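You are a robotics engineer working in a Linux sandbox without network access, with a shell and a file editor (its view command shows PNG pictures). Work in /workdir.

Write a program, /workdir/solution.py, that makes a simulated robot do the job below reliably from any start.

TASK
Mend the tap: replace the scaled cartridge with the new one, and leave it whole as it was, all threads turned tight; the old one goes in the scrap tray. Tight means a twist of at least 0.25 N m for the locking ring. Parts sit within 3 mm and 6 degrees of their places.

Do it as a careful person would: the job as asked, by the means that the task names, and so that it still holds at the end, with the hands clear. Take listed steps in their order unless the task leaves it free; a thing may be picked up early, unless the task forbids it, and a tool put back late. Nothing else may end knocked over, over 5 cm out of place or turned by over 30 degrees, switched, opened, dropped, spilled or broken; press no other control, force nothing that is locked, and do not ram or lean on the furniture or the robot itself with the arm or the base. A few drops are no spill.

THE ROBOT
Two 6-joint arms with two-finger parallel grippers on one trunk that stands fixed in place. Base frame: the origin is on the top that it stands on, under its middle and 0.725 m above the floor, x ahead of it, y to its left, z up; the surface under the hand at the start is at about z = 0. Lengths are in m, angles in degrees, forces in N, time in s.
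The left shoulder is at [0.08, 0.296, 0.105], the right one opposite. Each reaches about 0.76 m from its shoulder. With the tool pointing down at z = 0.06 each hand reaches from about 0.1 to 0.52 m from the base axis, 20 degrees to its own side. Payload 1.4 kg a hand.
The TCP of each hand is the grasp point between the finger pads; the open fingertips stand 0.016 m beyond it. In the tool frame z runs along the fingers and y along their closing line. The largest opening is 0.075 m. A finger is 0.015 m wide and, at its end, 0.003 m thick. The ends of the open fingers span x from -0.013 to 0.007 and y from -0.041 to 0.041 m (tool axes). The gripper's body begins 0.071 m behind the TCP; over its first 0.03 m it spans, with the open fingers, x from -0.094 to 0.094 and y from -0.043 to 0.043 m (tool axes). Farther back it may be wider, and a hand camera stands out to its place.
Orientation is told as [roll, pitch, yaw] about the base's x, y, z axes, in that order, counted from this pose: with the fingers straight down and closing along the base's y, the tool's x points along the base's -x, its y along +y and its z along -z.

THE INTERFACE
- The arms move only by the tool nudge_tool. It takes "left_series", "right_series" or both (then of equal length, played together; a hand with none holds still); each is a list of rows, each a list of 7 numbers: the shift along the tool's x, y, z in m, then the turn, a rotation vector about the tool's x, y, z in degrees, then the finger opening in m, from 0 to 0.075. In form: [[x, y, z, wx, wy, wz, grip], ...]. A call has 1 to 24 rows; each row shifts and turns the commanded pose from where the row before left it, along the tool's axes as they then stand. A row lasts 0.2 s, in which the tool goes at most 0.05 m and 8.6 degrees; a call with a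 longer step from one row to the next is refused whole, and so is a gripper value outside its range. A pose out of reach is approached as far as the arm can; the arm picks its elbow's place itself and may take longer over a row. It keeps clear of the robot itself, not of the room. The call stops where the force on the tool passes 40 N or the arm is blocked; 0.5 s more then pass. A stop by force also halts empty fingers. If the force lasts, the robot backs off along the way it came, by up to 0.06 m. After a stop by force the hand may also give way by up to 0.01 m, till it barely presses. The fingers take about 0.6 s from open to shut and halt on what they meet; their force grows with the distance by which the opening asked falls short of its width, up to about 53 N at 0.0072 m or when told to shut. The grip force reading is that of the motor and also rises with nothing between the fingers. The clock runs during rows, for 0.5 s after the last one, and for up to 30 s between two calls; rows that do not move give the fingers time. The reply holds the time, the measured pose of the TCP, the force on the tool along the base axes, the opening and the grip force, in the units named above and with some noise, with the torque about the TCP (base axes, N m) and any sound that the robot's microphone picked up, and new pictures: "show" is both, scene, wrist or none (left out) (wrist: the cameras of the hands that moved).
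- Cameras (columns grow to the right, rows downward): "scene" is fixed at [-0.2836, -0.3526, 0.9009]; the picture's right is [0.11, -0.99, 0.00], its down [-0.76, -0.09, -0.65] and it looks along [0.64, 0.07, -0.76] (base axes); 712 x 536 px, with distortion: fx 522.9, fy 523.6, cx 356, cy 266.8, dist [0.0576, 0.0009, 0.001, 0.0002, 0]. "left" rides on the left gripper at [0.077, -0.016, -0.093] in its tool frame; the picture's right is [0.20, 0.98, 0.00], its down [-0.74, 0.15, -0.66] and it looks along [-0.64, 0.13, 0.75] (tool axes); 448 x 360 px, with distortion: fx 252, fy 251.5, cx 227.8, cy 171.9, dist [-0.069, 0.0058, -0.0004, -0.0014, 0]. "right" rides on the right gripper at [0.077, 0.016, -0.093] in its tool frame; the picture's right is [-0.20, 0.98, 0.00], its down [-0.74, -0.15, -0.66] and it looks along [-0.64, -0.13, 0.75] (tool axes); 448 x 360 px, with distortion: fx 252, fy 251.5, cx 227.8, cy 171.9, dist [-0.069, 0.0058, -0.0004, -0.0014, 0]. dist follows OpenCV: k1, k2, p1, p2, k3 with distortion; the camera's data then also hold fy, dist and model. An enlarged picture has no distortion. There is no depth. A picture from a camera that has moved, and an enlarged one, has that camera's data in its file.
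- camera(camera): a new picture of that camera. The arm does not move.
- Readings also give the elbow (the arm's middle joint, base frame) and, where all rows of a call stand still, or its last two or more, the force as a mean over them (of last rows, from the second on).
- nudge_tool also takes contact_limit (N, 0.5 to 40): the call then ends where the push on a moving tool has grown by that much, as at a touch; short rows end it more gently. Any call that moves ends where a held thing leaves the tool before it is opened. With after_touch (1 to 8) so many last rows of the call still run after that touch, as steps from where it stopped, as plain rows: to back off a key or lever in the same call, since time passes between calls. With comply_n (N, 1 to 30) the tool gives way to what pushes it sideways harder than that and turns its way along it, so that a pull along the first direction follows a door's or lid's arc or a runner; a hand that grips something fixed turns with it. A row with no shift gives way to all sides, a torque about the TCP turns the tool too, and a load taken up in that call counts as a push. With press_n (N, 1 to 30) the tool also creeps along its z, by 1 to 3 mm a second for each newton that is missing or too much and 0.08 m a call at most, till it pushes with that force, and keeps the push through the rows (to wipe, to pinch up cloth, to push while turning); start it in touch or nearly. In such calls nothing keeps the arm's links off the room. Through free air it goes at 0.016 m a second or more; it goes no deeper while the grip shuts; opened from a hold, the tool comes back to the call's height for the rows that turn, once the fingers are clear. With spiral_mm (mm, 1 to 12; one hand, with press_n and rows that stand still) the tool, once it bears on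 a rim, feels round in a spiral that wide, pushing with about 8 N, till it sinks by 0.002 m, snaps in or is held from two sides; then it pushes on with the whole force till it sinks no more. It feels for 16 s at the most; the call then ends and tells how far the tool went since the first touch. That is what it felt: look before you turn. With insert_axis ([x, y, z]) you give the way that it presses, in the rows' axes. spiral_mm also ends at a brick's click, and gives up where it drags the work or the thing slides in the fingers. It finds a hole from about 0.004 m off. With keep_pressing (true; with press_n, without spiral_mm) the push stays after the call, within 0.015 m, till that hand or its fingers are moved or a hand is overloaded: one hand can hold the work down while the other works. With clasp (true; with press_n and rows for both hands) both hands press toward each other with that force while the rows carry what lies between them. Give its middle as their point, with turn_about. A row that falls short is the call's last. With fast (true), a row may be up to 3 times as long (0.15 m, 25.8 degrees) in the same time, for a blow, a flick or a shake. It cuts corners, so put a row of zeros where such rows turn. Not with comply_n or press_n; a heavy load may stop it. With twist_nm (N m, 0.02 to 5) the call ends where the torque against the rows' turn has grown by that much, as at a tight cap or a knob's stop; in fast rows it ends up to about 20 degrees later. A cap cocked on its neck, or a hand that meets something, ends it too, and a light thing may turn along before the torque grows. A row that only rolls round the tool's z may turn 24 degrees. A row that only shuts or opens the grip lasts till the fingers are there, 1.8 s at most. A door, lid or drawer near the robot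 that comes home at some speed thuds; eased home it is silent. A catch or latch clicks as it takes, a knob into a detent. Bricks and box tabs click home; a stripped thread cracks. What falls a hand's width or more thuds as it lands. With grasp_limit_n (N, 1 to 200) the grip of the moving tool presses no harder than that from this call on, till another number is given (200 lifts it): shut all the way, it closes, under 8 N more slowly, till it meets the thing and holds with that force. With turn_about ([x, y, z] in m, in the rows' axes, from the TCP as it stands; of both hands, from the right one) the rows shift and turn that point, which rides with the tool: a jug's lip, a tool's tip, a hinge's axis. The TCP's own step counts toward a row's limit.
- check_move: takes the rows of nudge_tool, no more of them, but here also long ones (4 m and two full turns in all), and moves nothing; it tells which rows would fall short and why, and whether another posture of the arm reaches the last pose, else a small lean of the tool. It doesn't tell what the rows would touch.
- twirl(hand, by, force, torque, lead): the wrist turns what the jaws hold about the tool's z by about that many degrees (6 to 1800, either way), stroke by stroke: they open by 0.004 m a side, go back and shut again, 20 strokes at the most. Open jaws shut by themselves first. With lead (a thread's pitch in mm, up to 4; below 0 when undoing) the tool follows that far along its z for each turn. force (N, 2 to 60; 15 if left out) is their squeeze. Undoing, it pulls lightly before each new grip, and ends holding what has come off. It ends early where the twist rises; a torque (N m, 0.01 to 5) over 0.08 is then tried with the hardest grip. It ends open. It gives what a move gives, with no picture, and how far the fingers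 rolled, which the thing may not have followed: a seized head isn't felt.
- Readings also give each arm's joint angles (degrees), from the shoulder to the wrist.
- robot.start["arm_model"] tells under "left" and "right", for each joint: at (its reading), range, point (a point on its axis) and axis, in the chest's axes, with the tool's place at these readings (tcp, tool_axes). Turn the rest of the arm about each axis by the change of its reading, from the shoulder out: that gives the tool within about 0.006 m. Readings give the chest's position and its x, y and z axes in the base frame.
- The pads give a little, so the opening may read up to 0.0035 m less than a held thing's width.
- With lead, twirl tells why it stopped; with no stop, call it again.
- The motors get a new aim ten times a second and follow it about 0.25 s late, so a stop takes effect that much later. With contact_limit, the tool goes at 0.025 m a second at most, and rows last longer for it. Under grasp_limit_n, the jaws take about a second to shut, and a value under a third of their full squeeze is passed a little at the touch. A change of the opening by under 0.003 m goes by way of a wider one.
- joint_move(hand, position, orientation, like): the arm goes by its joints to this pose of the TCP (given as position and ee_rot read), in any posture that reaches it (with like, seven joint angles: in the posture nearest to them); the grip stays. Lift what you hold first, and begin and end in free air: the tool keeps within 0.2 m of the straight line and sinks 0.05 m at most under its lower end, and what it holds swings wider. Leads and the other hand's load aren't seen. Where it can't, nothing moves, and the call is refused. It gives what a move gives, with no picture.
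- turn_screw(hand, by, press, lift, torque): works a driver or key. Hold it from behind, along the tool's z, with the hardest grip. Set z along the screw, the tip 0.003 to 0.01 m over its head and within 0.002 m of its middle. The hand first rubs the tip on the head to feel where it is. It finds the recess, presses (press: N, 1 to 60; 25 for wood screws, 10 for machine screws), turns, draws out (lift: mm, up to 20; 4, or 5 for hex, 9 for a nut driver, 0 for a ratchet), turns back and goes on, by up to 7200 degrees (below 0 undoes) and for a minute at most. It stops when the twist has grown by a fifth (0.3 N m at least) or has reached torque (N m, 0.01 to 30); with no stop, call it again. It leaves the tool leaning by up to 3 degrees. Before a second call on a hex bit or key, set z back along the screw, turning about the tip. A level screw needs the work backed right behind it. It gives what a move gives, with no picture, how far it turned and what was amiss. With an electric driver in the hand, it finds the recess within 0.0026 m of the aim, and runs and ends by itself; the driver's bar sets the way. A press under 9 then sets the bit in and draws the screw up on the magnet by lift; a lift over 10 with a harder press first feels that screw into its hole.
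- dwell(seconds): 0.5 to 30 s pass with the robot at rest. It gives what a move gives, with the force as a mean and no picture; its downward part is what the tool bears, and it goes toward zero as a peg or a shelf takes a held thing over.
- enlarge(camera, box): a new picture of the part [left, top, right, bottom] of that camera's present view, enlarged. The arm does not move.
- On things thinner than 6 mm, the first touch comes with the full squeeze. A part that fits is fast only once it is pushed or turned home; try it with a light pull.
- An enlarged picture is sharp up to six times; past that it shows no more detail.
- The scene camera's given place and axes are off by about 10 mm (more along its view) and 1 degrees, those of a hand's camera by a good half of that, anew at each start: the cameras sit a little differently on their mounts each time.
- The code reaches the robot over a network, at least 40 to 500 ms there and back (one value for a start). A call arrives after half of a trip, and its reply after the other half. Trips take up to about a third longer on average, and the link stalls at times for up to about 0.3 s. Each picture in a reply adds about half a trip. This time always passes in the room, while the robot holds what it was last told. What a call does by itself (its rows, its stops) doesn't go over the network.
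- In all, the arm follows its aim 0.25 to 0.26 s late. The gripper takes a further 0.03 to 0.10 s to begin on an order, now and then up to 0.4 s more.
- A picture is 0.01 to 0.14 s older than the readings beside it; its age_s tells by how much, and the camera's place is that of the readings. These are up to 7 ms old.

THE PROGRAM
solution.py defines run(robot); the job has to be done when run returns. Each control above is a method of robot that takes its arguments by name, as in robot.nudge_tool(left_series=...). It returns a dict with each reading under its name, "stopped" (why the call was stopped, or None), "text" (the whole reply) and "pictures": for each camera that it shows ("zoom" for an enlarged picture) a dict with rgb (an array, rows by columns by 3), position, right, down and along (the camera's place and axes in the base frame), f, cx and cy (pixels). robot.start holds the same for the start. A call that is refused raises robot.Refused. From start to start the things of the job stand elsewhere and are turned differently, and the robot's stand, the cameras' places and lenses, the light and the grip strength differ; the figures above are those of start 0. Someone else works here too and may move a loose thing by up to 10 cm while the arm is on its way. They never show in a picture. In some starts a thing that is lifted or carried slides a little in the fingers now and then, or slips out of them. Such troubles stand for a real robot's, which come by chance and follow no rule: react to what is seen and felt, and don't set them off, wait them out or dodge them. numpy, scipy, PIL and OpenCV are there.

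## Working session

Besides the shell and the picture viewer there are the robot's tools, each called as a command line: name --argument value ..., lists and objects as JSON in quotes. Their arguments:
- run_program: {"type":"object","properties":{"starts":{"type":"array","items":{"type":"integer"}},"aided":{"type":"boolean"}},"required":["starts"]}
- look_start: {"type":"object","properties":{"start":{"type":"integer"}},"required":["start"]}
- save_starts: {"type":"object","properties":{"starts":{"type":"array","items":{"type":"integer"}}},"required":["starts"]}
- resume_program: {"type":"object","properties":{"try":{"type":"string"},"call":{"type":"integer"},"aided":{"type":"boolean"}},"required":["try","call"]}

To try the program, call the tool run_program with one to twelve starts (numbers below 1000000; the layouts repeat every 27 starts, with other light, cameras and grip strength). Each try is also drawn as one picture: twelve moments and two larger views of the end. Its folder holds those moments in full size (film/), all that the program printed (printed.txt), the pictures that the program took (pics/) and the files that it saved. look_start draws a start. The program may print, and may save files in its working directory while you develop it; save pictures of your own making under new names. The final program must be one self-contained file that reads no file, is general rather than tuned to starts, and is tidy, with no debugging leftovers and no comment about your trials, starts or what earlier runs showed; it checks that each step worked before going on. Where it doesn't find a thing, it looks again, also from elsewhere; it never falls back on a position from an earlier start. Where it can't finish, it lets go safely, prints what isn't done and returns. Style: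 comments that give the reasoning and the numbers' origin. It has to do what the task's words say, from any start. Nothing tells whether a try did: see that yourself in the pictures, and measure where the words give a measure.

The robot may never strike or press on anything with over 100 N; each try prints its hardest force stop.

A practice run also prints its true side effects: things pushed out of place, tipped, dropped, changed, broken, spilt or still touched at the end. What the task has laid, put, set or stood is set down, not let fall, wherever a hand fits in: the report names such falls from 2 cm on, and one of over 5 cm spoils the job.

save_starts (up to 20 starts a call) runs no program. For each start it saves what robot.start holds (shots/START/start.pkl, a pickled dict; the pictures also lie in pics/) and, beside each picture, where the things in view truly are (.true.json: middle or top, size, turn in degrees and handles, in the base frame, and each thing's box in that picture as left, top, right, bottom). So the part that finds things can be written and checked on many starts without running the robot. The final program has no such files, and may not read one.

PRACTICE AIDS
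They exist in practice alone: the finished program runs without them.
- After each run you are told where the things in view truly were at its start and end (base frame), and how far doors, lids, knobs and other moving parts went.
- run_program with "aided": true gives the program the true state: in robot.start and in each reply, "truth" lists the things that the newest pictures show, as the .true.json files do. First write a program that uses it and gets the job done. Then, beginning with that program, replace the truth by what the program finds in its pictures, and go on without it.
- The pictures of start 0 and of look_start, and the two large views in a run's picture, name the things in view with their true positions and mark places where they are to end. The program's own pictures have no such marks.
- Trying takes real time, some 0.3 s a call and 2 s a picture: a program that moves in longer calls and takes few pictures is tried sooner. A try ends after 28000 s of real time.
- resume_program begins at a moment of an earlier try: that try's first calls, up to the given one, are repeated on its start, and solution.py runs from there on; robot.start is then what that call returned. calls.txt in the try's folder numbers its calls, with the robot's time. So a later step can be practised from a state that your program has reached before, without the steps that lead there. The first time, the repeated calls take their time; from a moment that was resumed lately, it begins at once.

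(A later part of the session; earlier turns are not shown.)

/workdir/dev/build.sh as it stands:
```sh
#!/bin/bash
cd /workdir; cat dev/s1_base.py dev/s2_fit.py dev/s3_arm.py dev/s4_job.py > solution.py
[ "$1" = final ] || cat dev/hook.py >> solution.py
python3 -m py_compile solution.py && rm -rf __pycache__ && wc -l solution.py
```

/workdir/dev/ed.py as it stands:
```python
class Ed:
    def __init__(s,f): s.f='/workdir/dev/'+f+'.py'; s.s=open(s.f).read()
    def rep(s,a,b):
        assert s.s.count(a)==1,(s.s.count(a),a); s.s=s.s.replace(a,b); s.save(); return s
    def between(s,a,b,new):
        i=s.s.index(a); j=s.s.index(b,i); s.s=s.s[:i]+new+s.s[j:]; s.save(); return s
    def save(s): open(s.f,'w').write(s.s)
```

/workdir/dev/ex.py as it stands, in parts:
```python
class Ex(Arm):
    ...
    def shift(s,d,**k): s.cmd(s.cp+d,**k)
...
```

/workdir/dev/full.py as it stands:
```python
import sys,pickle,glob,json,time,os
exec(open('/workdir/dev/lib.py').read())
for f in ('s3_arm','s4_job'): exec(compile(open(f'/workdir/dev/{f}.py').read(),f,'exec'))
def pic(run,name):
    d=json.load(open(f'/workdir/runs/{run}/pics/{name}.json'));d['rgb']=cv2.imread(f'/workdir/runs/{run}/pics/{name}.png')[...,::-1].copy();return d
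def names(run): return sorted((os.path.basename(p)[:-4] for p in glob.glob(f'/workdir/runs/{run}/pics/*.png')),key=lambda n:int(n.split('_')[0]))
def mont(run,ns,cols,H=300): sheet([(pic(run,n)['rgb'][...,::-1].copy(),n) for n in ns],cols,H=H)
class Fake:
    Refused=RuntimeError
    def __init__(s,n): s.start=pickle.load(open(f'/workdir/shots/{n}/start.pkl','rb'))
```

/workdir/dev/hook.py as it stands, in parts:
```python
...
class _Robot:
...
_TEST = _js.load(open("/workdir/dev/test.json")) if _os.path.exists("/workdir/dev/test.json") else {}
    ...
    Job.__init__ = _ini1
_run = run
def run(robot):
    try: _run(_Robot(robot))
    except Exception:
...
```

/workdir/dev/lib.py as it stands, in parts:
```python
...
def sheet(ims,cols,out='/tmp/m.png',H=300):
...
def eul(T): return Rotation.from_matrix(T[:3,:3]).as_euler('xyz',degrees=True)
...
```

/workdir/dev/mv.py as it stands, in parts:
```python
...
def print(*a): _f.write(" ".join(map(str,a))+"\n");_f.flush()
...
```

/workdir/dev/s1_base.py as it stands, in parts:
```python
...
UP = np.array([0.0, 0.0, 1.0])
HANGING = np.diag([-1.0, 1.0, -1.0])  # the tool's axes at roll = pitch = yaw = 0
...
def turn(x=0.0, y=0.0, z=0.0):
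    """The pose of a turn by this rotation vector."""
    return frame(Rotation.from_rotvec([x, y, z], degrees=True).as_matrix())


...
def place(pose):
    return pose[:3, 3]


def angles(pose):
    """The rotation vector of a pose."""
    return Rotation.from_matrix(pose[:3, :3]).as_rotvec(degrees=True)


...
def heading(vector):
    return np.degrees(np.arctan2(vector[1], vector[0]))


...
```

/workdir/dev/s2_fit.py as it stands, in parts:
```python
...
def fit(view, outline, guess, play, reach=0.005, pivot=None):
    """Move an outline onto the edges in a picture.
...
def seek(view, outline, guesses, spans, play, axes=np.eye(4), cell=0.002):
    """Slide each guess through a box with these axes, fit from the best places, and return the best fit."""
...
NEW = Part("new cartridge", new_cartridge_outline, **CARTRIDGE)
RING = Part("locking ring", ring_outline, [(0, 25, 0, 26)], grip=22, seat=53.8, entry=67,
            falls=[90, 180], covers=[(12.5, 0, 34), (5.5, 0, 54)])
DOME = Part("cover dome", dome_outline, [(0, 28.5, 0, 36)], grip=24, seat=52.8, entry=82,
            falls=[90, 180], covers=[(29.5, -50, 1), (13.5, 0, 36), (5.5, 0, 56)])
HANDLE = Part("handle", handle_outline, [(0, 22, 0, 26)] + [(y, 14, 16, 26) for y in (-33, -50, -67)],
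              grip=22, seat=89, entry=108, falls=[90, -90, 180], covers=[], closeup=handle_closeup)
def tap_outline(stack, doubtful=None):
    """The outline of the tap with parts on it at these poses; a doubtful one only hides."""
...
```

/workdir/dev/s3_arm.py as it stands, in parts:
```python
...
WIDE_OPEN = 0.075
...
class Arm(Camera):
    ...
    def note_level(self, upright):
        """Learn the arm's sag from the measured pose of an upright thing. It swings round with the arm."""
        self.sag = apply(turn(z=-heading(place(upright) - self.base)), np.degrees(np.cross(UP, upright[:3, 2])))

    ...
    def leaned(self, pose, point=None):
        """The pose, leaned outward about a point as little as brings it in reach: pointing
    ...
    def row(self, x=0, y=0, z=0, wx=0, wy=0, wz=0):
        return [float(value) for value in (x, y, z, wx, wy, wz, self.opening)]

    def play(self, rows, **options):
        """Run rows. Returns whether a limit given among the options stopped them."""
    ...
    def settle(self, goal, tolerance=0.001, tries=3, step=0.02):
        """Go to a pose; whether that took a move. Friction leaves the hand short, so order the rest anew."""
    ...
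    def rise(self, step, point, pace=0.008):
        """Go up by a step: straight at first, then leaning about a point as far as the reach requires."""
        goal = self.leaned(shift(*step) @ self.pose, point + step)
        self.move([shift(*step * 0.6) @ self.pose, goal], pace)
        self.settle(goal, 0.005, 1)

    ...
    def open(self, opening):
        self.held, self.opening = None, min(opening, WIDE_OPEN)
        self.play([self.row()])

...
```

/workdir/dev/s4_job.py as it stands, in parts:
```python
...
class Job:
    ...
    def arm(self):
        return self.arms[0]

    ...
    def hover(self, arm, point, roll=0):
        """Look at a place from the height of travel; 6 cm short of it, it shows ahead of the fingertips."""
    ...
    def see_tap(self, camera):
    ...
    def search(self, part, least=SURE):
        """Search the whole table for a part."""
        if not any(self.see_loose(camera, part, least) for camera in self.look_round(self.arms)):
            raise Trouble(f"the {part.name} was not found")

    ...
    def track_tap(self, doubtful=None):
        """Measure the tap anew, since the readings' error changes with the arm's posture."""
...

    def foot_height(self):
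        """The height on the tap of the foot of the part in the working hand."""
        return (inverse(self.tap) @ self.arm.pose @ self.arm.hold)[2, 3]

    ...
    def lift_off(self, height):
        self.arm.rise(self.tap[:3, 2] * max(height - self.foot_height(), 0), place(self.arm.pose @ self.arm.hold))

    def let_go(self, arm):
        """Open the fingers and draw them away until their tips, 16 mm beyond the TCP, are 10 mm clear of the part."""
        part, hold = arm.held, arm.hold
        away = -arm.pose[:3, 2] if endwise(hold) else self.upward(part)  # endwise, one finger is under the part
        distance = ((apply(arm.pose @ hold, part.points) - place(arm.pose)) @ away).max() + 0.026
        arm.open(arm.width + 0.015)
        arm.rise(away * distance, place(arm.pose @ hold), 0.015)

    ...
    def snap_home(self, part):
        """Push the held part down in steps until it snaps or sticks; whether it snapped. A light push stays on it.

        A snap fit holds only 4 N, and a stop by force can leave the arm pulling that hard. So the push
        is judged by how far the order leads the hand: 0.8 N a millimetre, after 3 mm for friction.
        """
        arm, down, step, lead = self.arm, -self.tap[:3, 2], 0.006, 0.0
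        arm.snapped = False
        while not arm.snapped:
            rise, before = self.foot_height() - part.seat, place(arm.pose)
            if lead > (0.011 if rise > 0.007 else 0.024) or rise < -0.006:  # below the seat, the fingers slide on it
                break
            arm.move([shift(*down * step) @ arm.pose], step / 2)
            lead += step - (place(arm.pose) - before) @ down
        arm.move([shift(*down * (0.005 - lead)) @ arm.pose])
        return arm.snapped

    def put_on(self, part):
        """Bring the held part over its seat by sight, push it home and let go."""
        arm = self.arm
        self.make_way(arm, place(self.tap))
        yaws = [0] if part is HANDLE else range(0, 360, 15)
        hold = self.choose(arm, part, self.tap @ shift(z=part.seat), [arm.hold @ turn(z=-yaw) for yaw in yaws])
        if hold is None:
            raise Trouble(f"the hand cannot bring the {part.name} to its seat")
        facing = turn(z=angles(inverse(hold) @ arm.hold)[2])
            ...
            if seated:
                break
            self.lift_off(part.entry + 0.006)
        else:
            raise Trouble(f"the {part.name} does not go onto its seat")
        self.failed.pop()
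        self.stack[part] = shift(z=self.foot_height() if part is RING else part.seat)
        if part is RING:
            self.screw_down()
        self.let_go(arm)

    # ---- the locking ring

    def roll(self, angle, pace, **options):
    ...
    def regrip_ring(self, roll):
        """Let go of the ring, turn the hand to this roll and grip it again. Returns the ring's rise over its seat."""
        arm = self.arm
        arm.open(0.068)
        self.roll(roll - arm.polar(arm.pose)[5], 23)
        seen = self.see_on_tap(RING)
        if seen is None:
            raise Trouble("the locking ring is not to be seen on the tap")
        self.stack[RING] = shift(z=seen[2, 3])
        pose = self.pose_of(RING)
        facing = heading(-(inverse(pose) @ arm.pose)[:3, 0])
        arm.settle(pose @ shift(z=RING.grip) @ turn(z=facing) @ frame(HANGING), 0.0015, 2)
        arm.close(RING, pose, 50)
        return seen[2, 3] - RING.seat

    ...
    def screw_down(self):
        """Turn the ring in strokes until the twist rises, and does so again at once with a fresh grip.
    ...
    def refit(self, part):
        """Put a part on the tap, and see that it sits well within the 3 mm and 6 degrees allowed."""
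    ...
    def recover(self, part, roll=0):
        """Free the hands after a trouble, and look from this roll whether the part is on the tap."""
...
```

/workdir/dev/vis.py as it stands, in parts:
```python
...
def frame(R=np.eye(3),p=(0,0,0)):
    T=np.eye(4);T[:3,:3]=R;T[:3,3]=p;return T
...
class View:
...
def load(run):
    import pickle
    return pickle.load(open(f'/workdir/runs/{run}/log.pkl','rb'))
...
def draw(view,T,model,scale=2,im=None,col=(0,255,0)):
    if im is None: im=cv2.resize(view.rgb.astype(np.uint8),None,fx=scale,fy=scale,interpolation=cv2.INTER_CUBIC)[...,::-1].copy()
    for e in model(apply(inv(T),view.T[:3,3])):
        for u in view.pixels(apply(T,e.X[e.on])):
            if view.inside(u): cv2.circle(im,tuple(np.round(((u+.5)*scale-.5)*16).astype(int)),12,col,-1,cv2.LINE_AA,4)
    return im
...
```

View /tmp/m.png

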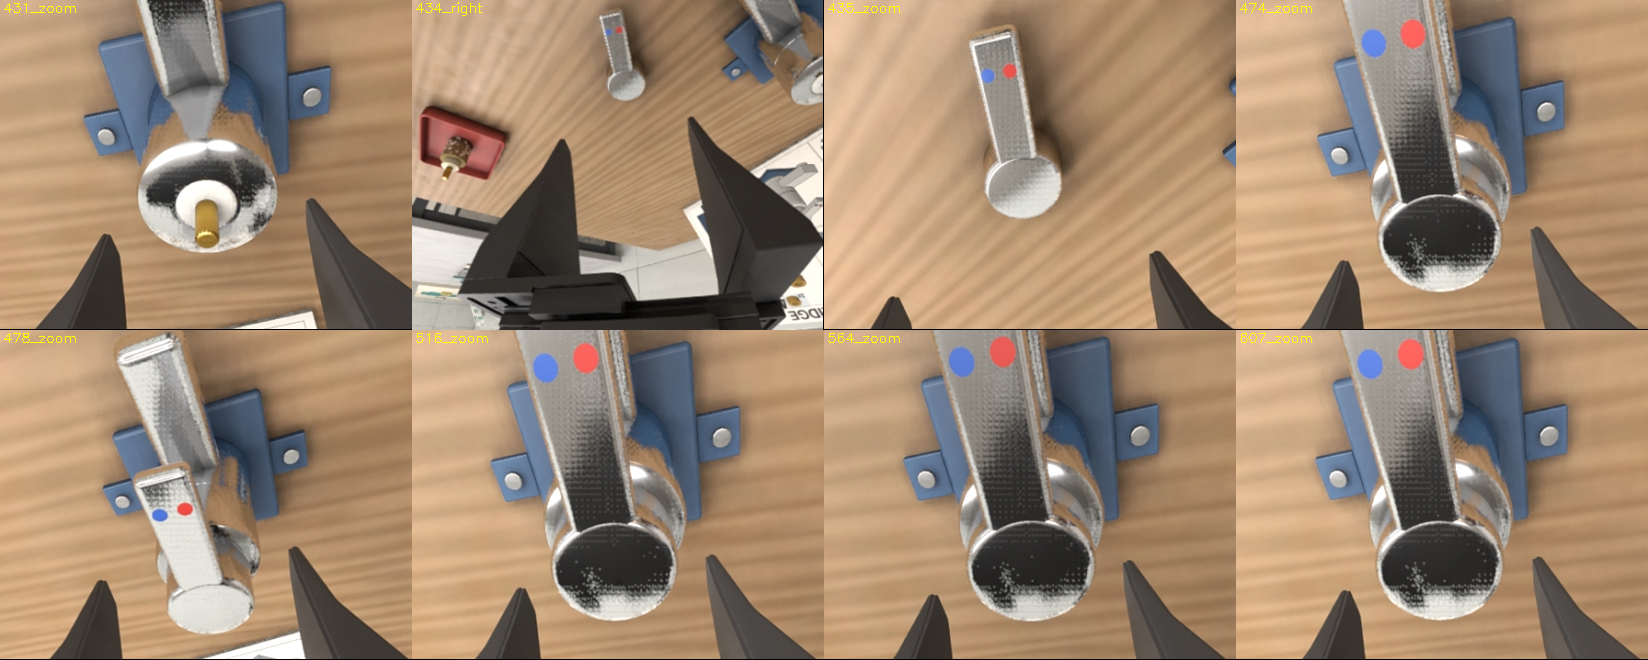

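```bash
cd /workdir && cat > /tmp/a.py <<'E'
exec(open('/workdir/dev/full.py').read())
run='027_start235';wood=View(pic(run,'434_right')).wood;ims=[]
stack={p:shift(z=p.seat) for p in (NEW,RING,DOME,HANDLE)}
for n in ['474_zoom','478_zoom','516_zoom','522_zoom','564_zoom','568_zoom','607_zoom','654_zoom']:
    v=View(pic(run,n),wood);tap=shift(.301,-.124,0)@turn(z=-45)
    tap,s,c=seek(v,tap_outline(stack,HANDLE),[tap@turn(z=y) for y in(-4,0,4)],(.02,.02,.014),[.006]*3+[3]*3,tap)
    tap,s,c=fit(v,tap_outline(stack,HANDLE),tap,[.004]*3+[2]*3)
    part=HANDLE
    guesses = [tap @ shift(z=part.seat + 0.012) @ turn(z=yaw) for yaw in range(-12,13,4)]
    t=f'{n} tap {s:.2f} {eul(tap)}'
    for o in (part.seated_outline,part.closeup):
        p,s,c=seek(v,o,guesses,(0,0,0.016),[0.0006,0.0006,0.003,0.7,0.7,4],tap)
        t+=f' | {s:.2f}/{c} {place(inverse(tap)@p)*1000} {angles(inverse(tap)@p)}'
    print(t)
    ims.append((draw(v,tap_outline(stack,HANDLE),tap,1,draw(v,part.outline,p,col=(0,0,255))),n))
sheet(ims,4,H=330)
E
python3 /tmp/a.py; grep -h -A3 "SEE_ON_TAP handle" runs/02[0-3]_*/log.txt | grep seated | awk '{print $5,$7,$8,$9,$10,$11}' | tr '\n' ';' | cut -c1-2500; echo; grep -h -B1 -A12 "SCRAP" runs/023_start211/log.txt | head -5;  grep -n "SEE_TRAY\|SET_DOWN" runs/023_start211/log.txt runs/020_start184/log.txt | cut -c1-120
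```

```text
474_zoom tap 1.00 [ -2.2   0.2 -48.9] | 0.78/76 [ 0.1 -0.4 90.3] [ 0.4 -0.  -0.6] | 0.60/112 [ 0.2 -0.5 90.4] [ 0.3  0.1 -0.8]
478_zoom tap 0.90 [ -1.9   1.2 -49. ] | 0.68/73 [ 0.2 -0.1 90.4] [ 0.7  0.1 -0.9] | 0.62/124 [ 0.2 -0.3 90.4] [ 0.6  0.2 -1. ]
516_zoom tap 1.00 [ -2.2   0.4 -48.8] | 0.82/79 [ 0.2 -0.4 90.3] [ 0.4 -0.  -0.3] | 0.68/125 [ 0.2 -0.5 90.5] [ 0.3 -0.1 -0.4]
522_zoom tap 0.89 [ -2.1   0.7 -48.7] | 0.68/73 [ 0.3 -0.1 90.1] [ 0.5  0.  -0.8] | 0.57/115 [-0.2 -0.  88.5] [-0.3  0.1 -0.6]
564_zoom tap 1.00 [ -2.2   0.4 -48.9] | 0.75/72 [ 0.1 -0.5 90.4] [ 0.4 -0.1  0.1] | 0.63/117 [ 0.3 -0.6 90.4] [ 0.3  0.2 -0.2]
568_zoom tap 0.99 [ -1.9   0.8 -49. ] | 0.68/74 [ 0.6 -0.7 89.1] [1.  0.2 0.2] | 0.56/110 [ 0.9 -0.6 89.1] [ 1.1  0.2 -0. ]
607_zoom tap 1.00 [ -2.1   0.4 -48.9] | 0.74/71 [ 0.2 -0.4 90.5] [ 0.3 -0.  -0. ] | 0.65/121 [ 0.3 -0.4 90.4] [ 0.2  0.2 -0.2]
654_zoom tap 1.00 [ -2.1   0.4 -48.8] | 0.77/68 [ 0.1 -0.5 90.4] [ 0.3 -0.1  0. ] | 0.61/107 [ 0.2 -0.4 90.5] [ 0.3 -0.1 -0.1]
0.15/16 [ 0.1 -0.1 -17.3][0.2 0.1;0.13/7 [ 0.1 0.1 -8.6][-0. 0.;0.22/24 [ -0.1 -0. -10.9][ 0.;0.20/21 [ -0. 0.1 -14.2][-0.1 -0.;0.17/17 [ 0.1 -0.1 1.1][ 0.2;0.19/20 [-0.2 -0. 0.8][ 0.2 0.;0.18/20 [ -0. -0. -15.7][ 0.;0.10/6 [ -0.1 -0. -16.8][-0. -0.;0.13/13 [ 0.1 -0.2 -8.8][ 0.1;0.25/15 [-0.2 -0.1 0.8][ 0. -0.1;0.82/89 [ -0.3 -0.2 -10.9][ 0.3;0.70/76 [ -0.4 -0.1 -10.8][ 0.8;0.82/86 [ -0.2 -0.2 -12. ][-0.1;0.80/81 [ -0.2 -0.1 -11.8][-0.2 -0.;0.22/24 [ 0. 0.1 -15.7][-0.3 0.1;0.84/77 [ -0.3 -0.2 -12. ][-0.1;0.85/89 [ -0.1 -0.1 -12.2][ 0.;0.12/5 [ 0.1 0.1 -3.8][-0. 0.;0.57/59 [ -0.1 0.3 -12.2][ 0.1;0.89/99 [ -0.3 -0.3 -12.1][ 0.;0.53/55 [ -0.2 0.1 -12.7][-0.3 -0.1;0.79/79 [ -0. -0.3 -11.7][ 0.;0.83/85 [ -0. -0.3 -12. ][;0.80/83 [ 0.1 -0.3 -12.2][-0.2 0.1;0.45/45 [ -0.2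 0.1 -10.2][-0.3 0.1;0.81/88 [ -0.5 -0.1 -11.7][-0.2 -0.2;0.71/71 [ -0.1 -0.1 -12.1][ 0.2;0.80/81 [ -0.2 -0.2 -11.9][-0.1 -0.1;0.80/80 [ 0.1 -0.2 -11.9][-0. -0.1;0.83/86 [ 0.2 -0.2 -12. ][;0.79/80 [ 0.5 0.1 -12. ][-0.2;

 199.4   = True
 199.4 SCRAP scaled cartridge
 199.4  FETCH right scaled cartridge .
 199.4   CHOOSE right scaled cartridge <[ 369.2 -199.8   39.8][ -4.6  -0.3 -43.1]> (<[26.4  0.  31.4][180. -40. 180.]>,<[20.5  0.  35.5][180. -30. 180.]>,<[14.   0.  38.5][-180.  -20. -180.]>,<[ 7.1 -0.  40.4][180. -10. 180.]>) .
 199.4   = <[26.4  0.  31.4][ 144.   -18.7 -113.9]>
runs/023_start211/log.txt:32:   6.5  SEE_TRAY scene
runs/023_start211/log.txt:73:  39.0   SET_DOWN right [ 270. -470.    0.] wood
runs/023_start211/log.txt:132:  74.9   SET_DOWN right [ 415. -365.    0.] wood
runs/023_start211/log.txt:279: 184.7   SET_DOWN right [ 210. -185.    0.] wood
runs/023_start211/log.txt:339: 238.8  SEE_TRAY right
runs/023_start211/log.txt:341: 238.8  SET_DOWN right [ 581.2 -577.8    4. ] red
runs/020_start184/log.txt:28:  11.6  SEE_TRAY scene
runs/020_start184/log.txt:152: 125.8    SET_DOWN right [ 345. -380.    0.] wood
runs/020_start184/log.txt:222: 172.2   SET_DOWN right [ 345. -385.    0.] wood
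runs/020_start184/log.txt:280: 205.7   SET_DOWN right [315. -45.   0.] wood
runs/020_start184/log.txt:495: 361.1    SET_DOWN right [ 305. -500.    0.] wood
```

View /tmp/m.png

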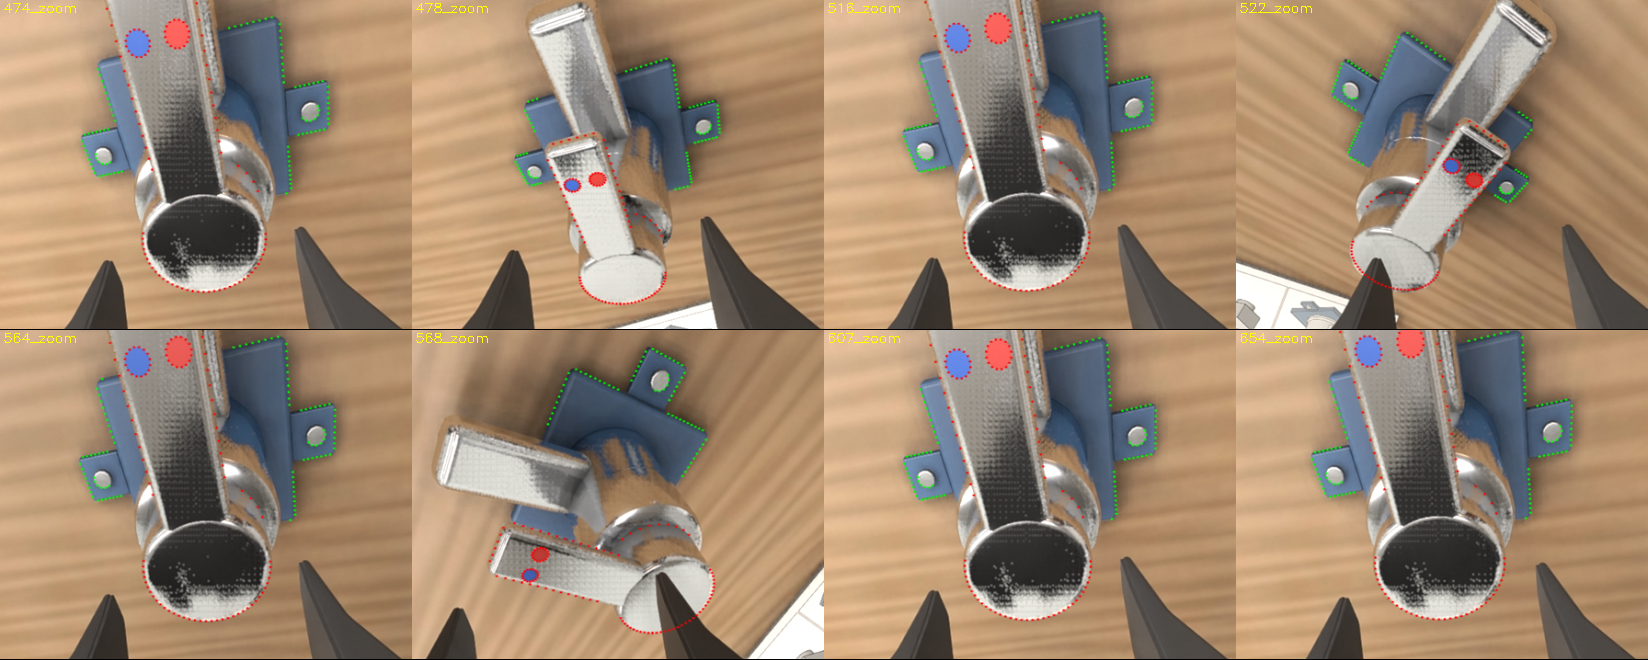

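```bash
cd /workdir && python3 - <<'E'
s=open('dev/hook.py').read()
s=s.replace('''_run = run
def run(robot):
    try: _run(_Robot(robot))''','''if _TEST.get("resume"):
    def _work(self):
        R = _TEST["resume"]; self.tap = shift(*R["tap"][:2]) @ turn(z=R["tap"][2]); self.tray = np.array(R["tray"])
        self.stack = {part: shift(z=part.seat) for part in (NEW, RING, DOME, HANDLE)}
        self.arm.rise(UP * .02, place(self.arm.pose)); self.hover(self.arm, place(self.tap)); self.tap = self.see_tap(self.arm); self.arm.note_level(self.tap)
        for _ in range(R["times"]):
            try: self.refit(HANDLE); print("seated")
            except Trouble as t: print("Trouble", t)
            self.recover(HANDLE)
    Job.work = _work
_run = run
def run(robot):
    try:
        robot = _Robot(robot)
        if _TEST.get("resume"):
            print(robot.start["text"][-200:], list(robot.start))
            robot.start = {**_pk.load(open("/workdir/shots/%d/start.pkl" % _TEST["resume"]["layout"], "rb")), **robot.start}
            robot.start["pictures"] = {n: robot.camera(camera=n)["pictures"][n] for n in ("scene", "left", "right")}
        _run(robot)''')
open('dev/hook.py','w').write(s)
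E
echo '{"resume":{"tap":[0.301,-0.124,-47],"tray":[0.421,-0.56,0],"layout":19,"times":2}}' > dev/test.json; dev/build.sh
```

```text
2037 solution.py
```

resume_program --try "027_start235" --call 428 --aided true

```text
start 235: the program ran to its end; ended at 562 s after 10 calls; force stops 0; side effects: none; picture: runs/028_start235/film.png
truly, at the start (base frame, m): new cartridge middle [0.149, 0.017, 0.033], turned -60.0 degrees; cover dome middle [0.301, -0.124, 0.07], turned -45.0 degrees; tap handle middle [0.281, -0.144, 0.103], turned -45.0 degrees; scrap tray top [0.421, -0.56, 0.004], turned -42.0 degrees; scrap tray middle [0.421, -0.56, 0.011], turned -42.0 degrees; leaflet middle [0.621, 0.017, 0.133], turned -35.0 degrees
truly, at the end (base frame, m): cover dome middle [0.301, -0.124, 0.07], turned -39.0 degrees; tap handle middle [0.28, -0.144, 0.103], turned -46.0 degrees; scaled cartridge middle [0.419, -0.562, 0.037], turned -167.0 degrees; scrap tray top [0.421, -0.56, 0.004], turned -42.0 degrees; leaflet middle [0.621, 0.017, 0.133], turned -35.0 degrees
0 elbow: [0.1382, -0.2397, 0.3608]
right joints allow a turn about the tool's z of: [130.0, -120.0]
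chest position: [-0.0, 0.0001, 0.1051]
chest axes: [[1.0, 0.0, 0.0], [0.0, 1.0, 0.0], [0.0, 0.0, 1.0]] ['stopped', 'text', 'time', 'left_position', 'left_ee_rot', 'left_wrist_force', 'left_ft_torque', 'left_opening', 'left_grasp_force', 'left_joint angles', 'left_elbow', 'right_position', 'right_ee_rot', 'right_wrist_force', 'right_ft_torque', 'right_opening', 'right_grasp_force', 'right_joint angles', 'right_elbow', "right joints allow a turn about the tool's z of", 'chest position', 'chest axes', 'truth', 'pictures', 'arm_model']
Traceback (most recent call last):
  File "solution.py", line 2033, in run
    _run(robot)
    ~~~~^^^^^^^
  File "solution.py", line 1874, in run
    job.work()
    ~~~~~~~~^^
  File "solution.py", line 2019, in _work
    self.arm.rise(UP * .02, place(self.arm.pose)); self.hover(self.arm, place(self.tap)); self.tap = self.see_tap(self.arm); self.arm.note_level(self.tap)
                                                                                                                             ~~~~~~~~~~~~~~~~~~~^^^^^^^^^^
  File "solution.py", line 923, in note_level
    self.sag = apply(turn(z=-heading(place(upright) - self.base)), np.degrees(np.cross(UP, upright[:3, 2])))
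                                     ~~~~~^^^^^^^^^
  File "solution.py", line 59, in place
    return pose[:3, 3]
           ~~~~^^^^^^^
TypeError: 'NoneType' object is not subscriptable
```

```bash
cd /workdir; cut -c1-220 runs/028_start235/log.txt | sed -n '5,25p'; python3 - <<'E'
s=open('dev/hook.py').read()
s=s.replace("self.tap = self.see_tap(self.arm); self.arm.note_level(self.tap)","[self.track_tap() for _ in range(3)]")
s=s.replace('print(robot.start["text"][-200:], list(robot.start))','print([l for l in robot.start["text"].split("\\n") if "heard" in l])')
open('dev/hook.py','w').write(s)
E
echo '{"resume":{"tap":[0.301,-0.124,-49],"tray":[0.421,-0.56,0],"layout":19,"times":2}}' > dev/test.json; dev/build.sh
```

```text
 556.6 #4 r 3r d=[  0.8  -0.1 -20. ] w=[ 0.3 -3.   0. ] g=75  -> p=[ 300.6 -127.9  160.4] e=[-0.5, 0.2, 40.8] F=[3.0, 1.5, 1.2] Tz=0.04 o=74.6
 556.6 HOVER right [ 301. -124.    0.]
 558.5  #6 r 5r d=[ 55.9   7.5 -14.6] w=[  0.3 -10.2   4.7] g=75  -> p=[ 253.1 -160.4  165.9] e=[-0.3, -10.7, 36.2] F=[-0.8, -1.1, -1.0] Tz=0.03 o=74.6
 558.5  CALIBRATE
 558.5   seek v0  0.97/70 moved [-19.2  -1.5  22.9][-0.3  0.  -0.1] -> <[-1.2  2.2  1.8][-0.3  0.  -0.1]>
 558.5 SEE_TAP right
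 558.5  seek v2  0.90/81 moved [-1.3  2.1 -1. ][-1.8  0.8  7.1] -> <[ 299.  -130.8   -1. ][ -1.8   0.9 -48.9]>
 558.5  fit v2  0.68/134 moved [ 0.   0.1 -0.1][ 0.1 -0.1 -0.1] -> <[ 299.1 -130.7   -1.1][ -1.7   0.7 -49. ]>
 558.5  seek v2  0.76/94 moved [ 1.3 -2.  -1. ][ 1.9 -0.8  7.1] -> <[ 299.  -130.8   -1. ][  1.8  -0.9 131. ]>
 558.5  fit v2  0.68/123 moved [0.  0.5 0.7][ 0.5 -0.5  0.2] -> <[ 298.6 -131.1   -0.3][  2.3  -1.4 131.2]>
 558.5  seek v3  0.82/101 moved [-0.1 -2.4 -1. ][ 1.8 -0.8  7.1] -> <[ 299.  -130.8   -1. ][  1.8  -0.9 131. ]>
 558.5  fit v3  0.70/126 moved [0.  0.4 0.6][ 0.6 -0.2  0.1] -> <[ 298.7 -131.    -0.3][  2.3  -1.2 131.1]>
 558.5  seek v3  0.92/83 moved [ 0.1  2.4 -1. ][-1.8  0.8  7.1] -> <[ 299.1 -130.7   -1. ][ -1.7   0.9 -48.9]>
 558.5  fit v3  0.69/136 moved [ 0.   0.1 -0.1][ 0.1 -0.2 -0.1] -> <[ 299.1 -130.7   -1.1][ -1.7   0.8 -49. ]>
 558.5 CRASH
 558.5 Traceback (most recent call last):
  File "solution.py", line 2033, in run
    _run(robot)
    ~~~~^^^^^^^
  File "solution.py", line 1874, in run
    job.work()
2037 solution.py
```

resume_program --try "027_start235" --call 428 --aided true

```text
start 235: the program ran to its end; ended at 657 s after 102 calls; force stops 0; side effects: none; picture: runs/029_start235/film.png
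truly, at the start (base frame, m): new cartridge middle [0.149, 0.017, 0.033], turned -60.0 degrees; cover dome middle [0.301, -0.124, 0.07], turned -45.0 degrees; tap handle middle [0.281, -0.144, 0.103], turned -45.0 degrees; scrap tray top [0.421, -0.56, 0.004], turned -42.0 degrees; scrap tray middle [0.421, -0.56, 0.011], turned -42.0 degrees; leaflet middle [0.621, 0.017, 0.133], turned -35.0 degrees
truly, at the end (base frame, m): cover dome middle [0.301, -0.124, 0.07], turned -39.0 degrees; tap handle middle [0.281, -0.144, 0.103], turned -45.0 degrees; scaled cartridge middle [0.419, -0.562, 0.037], turned -167.0 degrees; scrap tray top [0.421, -0.56, 0.004], turned -42.0 degrees; scrap tray middle [0.421, -0.56, 0.011], turned -42.0 degrees; leaflet middle [0.621, 0.017, 0.133], turned -35.0 degrees
0 []
602 Trouble the handle does not sit in its place
648 Trouble the handle does not sit in its place
657 Not done: strip the handle.
657 Not done: strip the cover dome.
657 Not done: strip the locking ring.
657 Not done: scrap the scaled cartridge.
657 Not done: refit the new cartridge.
657 Not done: refit the locking ring.
657 Not done: refit the cover dome.
657 Not done: refit the handle.
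```

```bash
cd /workdir && grep -n "heard" runs/029_start235/log.txt | cut -c1-240; awk '$1>=575 && $1<=603' runs/029_start235/log.txt | grep -v "CHOOSE\| = " | cut -c1-230 | tr -s ' '
```

```text
78: 598.5    #45 r 3r d=[0. 0. 6.] w=[ 0. -0. -0.] g=0  -> p=[ 302.1 -127.3  112.5] e=[0.0, 1.6, 41.4] F=[1.6, 1.7, 5.8] Tz=-0.04 o=43.5 heard: snap
82: 600.3    #47 r 1r d=[0. 0. 0.] w=[0. 0. 0.] g=58  -> p=[ 302.  -128.1  107.9] e=[-0.1, 2.3, 41.7] F=[1.1, 0.8, 1.1] Tz=-0.03 o=58.6 heard: pop
168: 645.0    #91 r 3r d=[0.1 0.  6. ] w=[-0. -0.  0.] g=0  -> p=[ 301.9 -127.4  113.8] e=[0.0, 1.2, 40.8] F=[2.2, 3.9, 6.4] Tz=0.04 o=43.6 heard: snap
172: 646.8    #93 r 1r d=[0. 0. 0.] w=[0. 0. 0.] g=59  -> p=[ 301.6 -128.2  112.1] e=[0.0, 1.8, 40.7] F=[-1.2, 0.4, 0.0] Tz=0.01 o=58.6 heard: pop
 575.4 #24 r 1r d=[-0. 0.6 -1.2] w=[0. 0. 0.2] g=59 -> p=[ 299.4 -126.7 112.9] e=[-0.3, 2.0, 41.1] F=[0.0, 0.1, 0.1] Tz=-0.02 o=58.8
 575.4 settled pick_up tol 1.0 over -0.6 miss 1.2
 575.4 TRACK_TAP
 575.4 seek v8 0.78/144 moved [ 0.3 -0.4 -0.2][-0.1 0. -0.1] -> <[ 298.1 -129.5 2.4][ -1.9 -0.2 -49. ]>
 578.4 #26 r 1r d=[0. 0. 0.] w=[0. 0. 0.] g=0 {'grasp_limit_n': 30} -> p=[ 300.4 -126.7 113.9] e=[-0.5, 1.8, 41.2] F=[0.1, -0.3, 0.6] Tz=-0.01 o=43.5
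 578.4 LIFT_OFF 0.116
 579.8 #27 r 4r d=[ -0. -0.1 -26. ] w=[-0. 0. 0.] g=0 -> p=[ 301.2 -124.7 138.2] e=[-0.6, 1.6, 41.3] F=[-3.2, -2.0, -3.5] Tz=-0.01 o=43.5
 579.8 TRACK_HELD right
 579.8 fit v9 handle 0.65/96 moved [ 0. -1.2 0.6][ 0.2 0. -0.1] -> <[ 300.7 -125.5 117.2][ -1.3 -0.6 -48.9]>
 579.8 seek v9 handle 0.66/96 moved [ 1. -8.3 2.1][-20. -1. 5.7] -> <[ 300.6 -125.6 117.3][ -1.5 -0.5 -49. ]>
 579.8 PUT_ON handle
 582.8 #30 r 4r d=[ 1.3 -1.2 -13.2] w=[-0.3 0.6 0.2] g=0 -> p=[ 300.5 -125.8 152.6] e=[-0.2, 2.0, 41.0] F=[-4.7, -2.0, -4.4] Tz=0.03 o=43.5
 582.8 TRACK_HELD right
 582.8 fit v10 handle 0.67/101 moved [ 0. -0.2 0.1][-0.2 0.2 -0.2] -> <[ 299.6 -126.7 131.8][ -1.9 0. -49.4]>
 582.8 seek v10 handle 0.69/103 moved [ 0.8 -7.2 1.6][-20.2 -0.9 5.7] -> <[ 299.6 -126.7 131.7][ -1.9 0.1 -49.4]>
 582.8 TRACK_TAP
 582.8 seek v11 1.00/73 moved [ 0.5 -2.6 0.1][-0.2 0.2 -0.1] -> <[ 296.5 -131.6 2.6][ -2.1 -0. -49.1]>
 586.3 #33 r 2r d=[ 0.9 -1.5 13.3] w=[ 0.1 0.1 -0.3] g=0 -> p=[ 301.3 -126.1 139.4] e=[-0.1, 2.3, 41.2] F=[0.2, 0.9, -0.2] Tz=0.0 o=43.5
 587.1 #34 r 1r d=[ 1.8 -0.8 0.1] w=[ 0.2 -0.2 -0.1] g=0 -> p=[ 300.2 -127.6 137.5] e=[-0.1, 2.5, 41.2] F=[1.6, 1.2, -0.7] Tz=0.01 o=43.5
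 587.9 #35 r 1r d=[ 0. -0.4 -1.8] w=[ 0.2 -0.4 -0.1] g=0 -> p=[ 300.9 -128. 139.3] e=[-0.2, 2.0, 41.2] F=[0.3, 0.1, -1.2] Tz=0.0 o=43.5
 587.9 settled put_on tol 1.5 over -0.0 miss 0.4
 587.9 TRACK_HELD right
 587.9 fit v12 handle 0.64/94 moved [ 0.1 -0. 0.1][-0. 0.1 -0.1] -> <[ 300.1 -129. 118.5][ -2. 0.1 -49.2]>
 587.9 seek v12 handle 0.64/94 moved [ 0.8 -7. 1.5][-20. -1.1 5.8] -> <[ 300.1 -128.9 118.5][ -1.9 0.1 -49.2]>
 587.9 TRACK_TAP
 587.9 seek v13 1.00/79 moved [0.6 1.6 0.1][-0.1 0.1 0.2] -> <[ 298.1 -131. 2.6][ -2.2 0.1 -48.9]>
 591.1 #38 r 1r d=[-1.7 -0.4 4.9] w=[ 0. 0.2 -0.3] g=0 -> p=[ 301.5 -127.4 135.7] e=[-0.3, 1.8, 41.5] F=[1.1, 0.9, 0.1] Tz=-0.03 o=43.5
 591.9 #39 r 1r d=[-0.7 -0.4 1.4] w=[-0.1 0.4 -0. ] g=0 -> p=[ 301.5 -127.6 135.3] e=[-0.3, 2.2, 41.5] F=[-0.9, -0.3, -1.9] Tz=0.03 o=43.5
 592.7 #40 r 1r d=[-0.8 -0.3 1. ] w=[-0.1 0. -0. ] g=0 -> p=[ 302.4 -127.4 134.7] e=[-0.3, 2.0, 41.4] F=[0.0, -0.8, -1.1] Tz=0.01 o=43.5
 592.7 settled put_on tol 0.5 over 0.4 miss 0.4
 592.7 SNAP_HOME handle
 593.7 #41 r 2r d=[0. 0. 6.] w=[-0. -0. 0.] g=0 -> p=[ 302.7 -127.6 129.2] e=[-0.3, 2.1, 41.4] F=[-2.3, -0.1, -0.6] Tz=-0.04 o=43.5
 594.9 #42 r 3r d=[0. 0. 6.] w=[-0. 0. -0.] g=0 -> p=[ 301.9 -127.8 122.8] e=[-0.3, 2.3, 41.4] F=[0.1, 0.3, -1.2] Tz=0.01 o=43.5
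 596.1 #43 r 3r d=[-0. 0. 6.] w=[-0. -0. -0.] g=0 -> p=[ 302.2 -128.1 117.3] e=[-0.2, 2.4, 41.4] F=[0.5, 0.9, -0.6] Tz=-0.06 o=43.5
 597.3 #44 r 3r d=[-0. 0. 6.] w=[ 0. -0. 0.] g=0 -> p=[ 302.1 -128.1 113.8] e=[-0.1, 2.1, 41.4] F=[1.5, 1.9, 2.6] Tz=0.03 o=43.5
 598.5 #45 r 3r d=[0. 0. 6.] w=[ 0. -0. -0.] g=0 -> p=[ 302.1 -127.3 112.5] e=[0.0, 1.6, 41.4] F=[1.6, 1.7, 5.8] Tz=-0.04 o=43.5 heard: snap
 599.3 #46 r 1r d=[-0. -0. -2.8] w=[-0. -0. 0.] g=0 -> p=[ 301.8 -127.4 112.6] e=[0.0, 1.6, 41.4] F=[-1.2, 0.0, 2.5] Tz=-0.08 o=43.5
 599.3 LET_GO right
 600.3 #47 r 1r d=[0. 0. 0.] w=[0. 0. 0.] g=58 -> p=[ 302. -128.1 107.9] e=[-0.1, 2.3, 41.7] F=[1.1, 0.8, 1.1] Tz=-0.03 o=58.6 heard: pop
 601.5 #48 r 3r d=[ 0.1 -0.1 -31.4] w=[-0. -0. 0.] g=58 -> p=[ 302.3 -128. 138.8] e=[-0.1, 2.1, 41.7] F=[-1.2, -1.5, -1.9] Tz=-0.02 o=58.6
 601.5 SEE_ON_TAP handle
 601.5 TRACK_TAP
 601.5 seek v14 1.00/97 moved [-0.1 -0.3 0. ][-0. -0.1 -0. ] -> <[ 297.8 -131.1 2.6][ -2.2 -0. -49. ]>
 601.5 seek v14 seated 0.79/77 moved [ 0.2 -0.5 -10.7][ 0.5 0. 11.8] -> <[ 300.1 -129.3 92.9][ -1.7 -0. -49.2]>
 601.5 PRINT Trouble the handle does not sit in its place
 601.5 RECOVER handle
```

```bash
cd /workdir && cat > dev/u59.py <<'E'
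import glob,re,numpy as np
np.set_printoptions(precision=1,suppress=True,linewidth=200)
def vec(s): return np.array([float(x) for x in re.findall(r'-?\d+\.?\d*',s)])
def parse(l):
    g=lambda k:vec(re.search(k+r'=\[([^\]]*)\]',l).group(1))
    return dict(d=g(' d'),p=g(' p'),e=g(' e'),F=g(' F'),Tz=float(re.search(r'Tz=(\S+)',l).group(1)),o=float(re.search(r' o=(\S+)',l).group(1)),h=(re.search(r'heard: (.*)',l) or [0,''])[1])
rows=[]
for f in sorted(glob.glob('runs/02*/log.txt')):
    L=open(f).read().split('\n')
    for k,l in enumerate(L):
        if 'SNAP_HOME handle' not in l: continue
        j=next((j for j in range(k,min(k+25,len(L))) if 'LET_GO' in L[j] or 'LIFT_OFF' in L[j]),None)
        if j is None or 'LET_GO' not in L[j]: continue
        pre=[parse(x) for x in L[k:j] if ' -> p=' in x];post=[parse(x) for x in L[j:j+4] if ' -> p=' in x]
        tap=next(x for x in L[k::-1] if re.search(r'seek v\d+  \d',x));tap=vec(tap.split('->')[1])
        hd=next(x for x in L[k::-1] if re.search(r'fit v\d+ handle',x));hd=vec(hd.split('->')[1])
        seat=next((x for x in L[j:j+12] if 'seated' in x),'moved [0 0 0][0 0 0]');seat=vec(seat.split('moved')[1])[2]
        pop=any('pop' in x['h'] for x in post+pre[-2:])
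        print(f[5:8],f[14:17],'POP' if pop else '   ','yaw %4.0f'%((pre[-1]['e'][2]-tap[5]+180)%360-180),'dtilt',pre[-1]['e'][:2],tap[3:5],'z %.1f'%(pre[-1]['p'][2]-tap[2]),'Fs',pre[-2]['F'],'F',pre[-1]['F'],pre[-1]['Tz'],'o',pre[-1]['o'],'mv',post[0]['p']-pre[-1]['p'],post[0]['e']-pre[-1]['e'],seat)
E
python3 dev/u59.py | tr -s ' ' | sed 's/\[ /[/g' | sort -k3,3 -s | cut -c1-170
```

```text
020 178 POP yaw 75 dtilt [1.3 0.3] [-0.8 1.6] z 111.6 Fs [1.7 1.9 6.3] F [-1.4 -0.5 -0.2] 0.07 o 43.1 mv [0.2 -0.1 -1. ] [0. 0.2 0. ] -10.9
029 235 POP yaw 90 dtilt [0. 1.6] [-2.2 0.1] z 110.0 Fs [1.6 1.7 5.8] F [-1.2 0. 2.5] -0.08 o 43.5 mv [0.2 -0.7 -4.7] [-0.1 0.7 0.3] -10.7
029 235 POP yaw 90 dtilt [0. 1.3] [-2.4 0.2] z 112.0 Fs [2.2 3.9 6.4] F [0.5 1.5 3.3] -0.03 o 43.6 mv [-0.1 -0.6 -1.9] [0. 0.5 -0.1] -10.6
020 178 yaw 75 dtilt [1.9 0.7] [-0.9 1.9] z 111.7 Fs [1.3 2.4 7.4] F [-0.7 -0.4 2.7] 0.04 o 43.0 mv [-0.3 0.2 0.1] [-0.1 0.2 0.1] -12.0
020 182 yaw 120 dtilt [0.5 -1.4] [0.6 0.9] z 110.8 Fs [2.8 1. 4. ] F [1.5 0.3 6.5] -0.09 o 42.9 mv [-1.1 -0.9 -1.1] [0. 0.3 0. ] -11.8
020 186 yaw 119 dtilt [2.9 -3.9] [2.5 4.4] z 109.1 Fs [0.8 3.8 5.1] F [1. 1.8 1. ] 0.03 o 43.1 mv [-0.5 0.5 -0.5] [0. 0. 0.1] -12.0
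022 189 yaw 75 dtilt [-0.4 -5.1] [4.6 -1.5] z 111.4 Fs [-2. 1.6 3.8] F [-0.7 1. -1.2] -0.01 o 43.0 mv [0. 0. 0.] [0. 0. 0.] -12.2
022 192 yaw -76 dtilt [3.1 -4.3] [-1.9 -3.9] z 105.8 Fs [2.1 2.1 8.3] F [-0.7 -0.3 0.9] 0.02 o 42.6 mv [0.6 0.9 0. ] [0.2 -0.1 0. ] -12.2
022 193 yaw 62 dtilt [2.5 -3.5] [1.2 1. ] z 108.6 Fs [1.7 0.8 4.9] F [3.8 1.6 3.8] 0.04 o 43.0 mv [-0.1 -0.1 0. ] [0.1 0. 0. ] -12.1
023 201 yaw -104 dtilt [0.8 2.3] [2.6 -1.4] z 109.7 Fs [-1.7 -2.3 1. ] F [0.4 -1.6 3. ] 0.05 o 42.7 mv [0.4 0.1 -0.9] [0. 0. -0.3] -12.7
023 203 yaw 90 dtilt [0. 0.9] [-1.4 -0.5] z 111.1 Fs [1.4 1.4 0.2] F [0.5 2.7 3.8] 0.01 o 43.5 mv [-0.3 0. 0.2] [0. 0. 0.] -11.7
023 204 yaw 75 dtilt [2.3 -0.4] [0.5 1.6] z 108.6 Fs [1.8 -0.8 2.7] F [2.1 0.4 5.5] 0.08 o 42.8 mv [-0.4 0.1 0.3] [0.2 0.1 0.1] -12.0
023 205 yaw 76 dtilt [1.9 1.8] [-1.4 1. ] z 108.4 Fs [2.2 0.3 1. ] F [2.7 1.5 3.8] 0.02 o 43.1 mv [-0.2 0. -0.7] [0. 0.3 0. ] -12.2
023 206 yaw 121 dtilt [0.8 0.9] [-0.4 1.2] z 112.4 Fs [1.7 0.2 1.7] F [2.5 -0.5 2.1] -0.03 o 42.9 mv [-0.3 0.3 0.1] [0.3 0.1 0. ] -10.2
023 207 yaw 120 dtilt [1.5 -1.3] [0.9 1.9] z 111.6 Fs [3.2 3.2 6.1] F [1.9 0.1 1.2] -0.02 o 43.0 mv [0.1 0. -0.8] [0.1 0. -0.1] -11.7
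023 208 yaw 90 dtilt [-0.4 2.7] [-2. -0.5] z 108.6 Fs [2.2 2.9 5.3] F [1.1 0.7 2.2] -0.02 o 43.3 mv [1.1 -1.5 -1.1] [-0.2 0.3 0. ] -12.1
023 209 yaw 120 dtilt [0.3 -1.2] [0.5 0.8] z 111.4 Fs [3.8 -1.2 6.6] F [1.6 -0.5 2.6] -0.08 o 42.9 mv [0.1 -0.2 -0.9] [0.1 0.3 -0.1] -11.9
023 210 yaw 89 dtilt [0.7 2.1] [-0.7 0.6] z 111.3 Fs [2.3 1.2 5.2] F [3.1 3.3 2. ] -0.02 o 43.6 mv [0.3 0. -0.1] [0. 0. 0.] -11.9
023 211 yaw 76 dtilt [-0.6 1. ] [-4.3 -1. ] z 110.9 Fs [4.3 2.9 5.1] F [2. 1.2 -0.1] -0.01 o 42.9 mv [-1.3 -1.9 -1.5] [-0.2 0.6 0. ] -12.0
023 212 yaw 74 dtilt [-1.8 -0.2] [-1.1 0. ] z 110.3 Fs [0.8 3.1 6.7] F [-0.5 -1. 0.8] -0.02 o 43.1 mv [-0.3 -0.2 -0.9] [0. 0.3 0. ] -12.0
024 219 yaw -74 dtilt [3.4 -1.4] [-1.4 -4.2] z 114.7 Fs [-0.1 1.5 4.5] F [-0.8 2.4 1.9] 0.03 o 43.2 mv [0.1 1.2 -1.6] [0.3 -0.2 0. ] -13.0
024 231 yaw 75 dtilt [0.8 -0.3] [0.4 1.2] z 108.7 Fs [-0.8 -1.2 3. ] F [3.5 -0.4 2.4] -0.02 o 42.9 mv [0.3 -0.4 -1.4] [0. 0.2 0. ] -11.8
024 232 yaw 74 dtilt [0.5 1.8] [-1.7 1.1] z 111.0 Fs [1.4 1.8 7. ] F [0. 1. 0.2] 0.02 o 43.2 mv [-0.9 -0.7 -0.9] [0.1 0.3 -0.1] -12.1
024 233 yaw 105 dtilt [3. 2.4] [-1.9 2.3] z 109.7 Fs [3.1 0.5 2.1] F [2. -0.3 3. ] 0.07 o 43.2 mv [-1.1 0.4 0.1] [0. 0. 0.2] -11.8
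024 234 yaw 120 dtilt [0.1 -1.2] [1. 1.2] z 112.6 Fs [2.4 0. 1.9] F [1.9 -0.9 2. ] -0.07 o 43.1 mv [0.1 -0.1 -2. ] [0.3 0.1 0.1] -11.7
```

```bash
cd /workdir && cat > /tmp/e.py <<'E'
exec(open('/workdir/dev/ed.py').read())
j=Ed('s4_job')
j.rep('''    def put_on(self, part):''','''    def press_on(self, part):
        """Press a part that sits loose on its snap fit home with the fingertips, which cannot pull at it."""
        arm = self.arm
        self.track_tap(doubtful=part)
        arm.open(0.036 if part is DOME else 0.006)  # the dome's hole is 26 mm wide
        touching = self.over_axis(part.height + 0.015)
        arm.hold = inverse(touching)
        arm.settle(arm.leaned(self.tap @ shift(z=part.seat + 0.007) @ touching), 0.0015, 2)
        self.snap_home(part)
        self.lift_off(part.seat + 0.012)
        arm.open(WIDE_OPEN)

    def put_on(self, part):''')
j.rep('''            self.screw_down()
        self.let_go(arm)
''','''            self.screw_down()
        self.let_go(arm)
        if part in (DOME, HANDLE) and not arm.snapped:  # a snap fit can pop off as the fingers open
            self.press_on(part)
''')
j.rep('''    def foot_height(self):''','''    def over_axis(self, height):
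        """The pose on a seated part of a tool that hangs this high over its foot, and faces as the hand does now."""
        facing = heading(-(inverse(self.tap) @ self.arm.pose)[:3, 0])
        return shift(z=height) @ turn(z=facing) @ frame(HANGING)

    def foot_height(self):''')
j.rep('''        facing = heading(-(inverse(pose) @ arm.pose)[:3, 0])
        arm.settle(pose @ shift(z=RING.grip) @ turn(z=facing) @ frame(HANGING), 0.0015, 2)
''','''        arm.settle(pose @ self.over_axis(RING.grip), 0.0015, 2)
''')
j.rep('''        """Push the held part down in steps until''','''        """Push a part down in steps until''')
E
python3 /tmp/e.py; python3 - <<'E'
s=open('/workdir/dev/hook.py').read()
s=s.replace('''        for _ in range(R["times"]):
''','''        for _k in range(R["times"]):
            if _k == 2:
                _lg = Job.let_go
                def _soft(self, arm): arm.play([arm.row()] * 3, grasp_limit_n=4); _lg(self, arm)
                Job.let_go = _soft
''')
open('/workdir/dev/hook.py','w').write(s)
E
echo '{"resume":{"tap":[0.301,-0.124,-49],"tray":[0.421,-0.56,0],"layout":19,"times":4}}' > dev/test.json; dev/build.sh
```

```text
2059 solution.py
```

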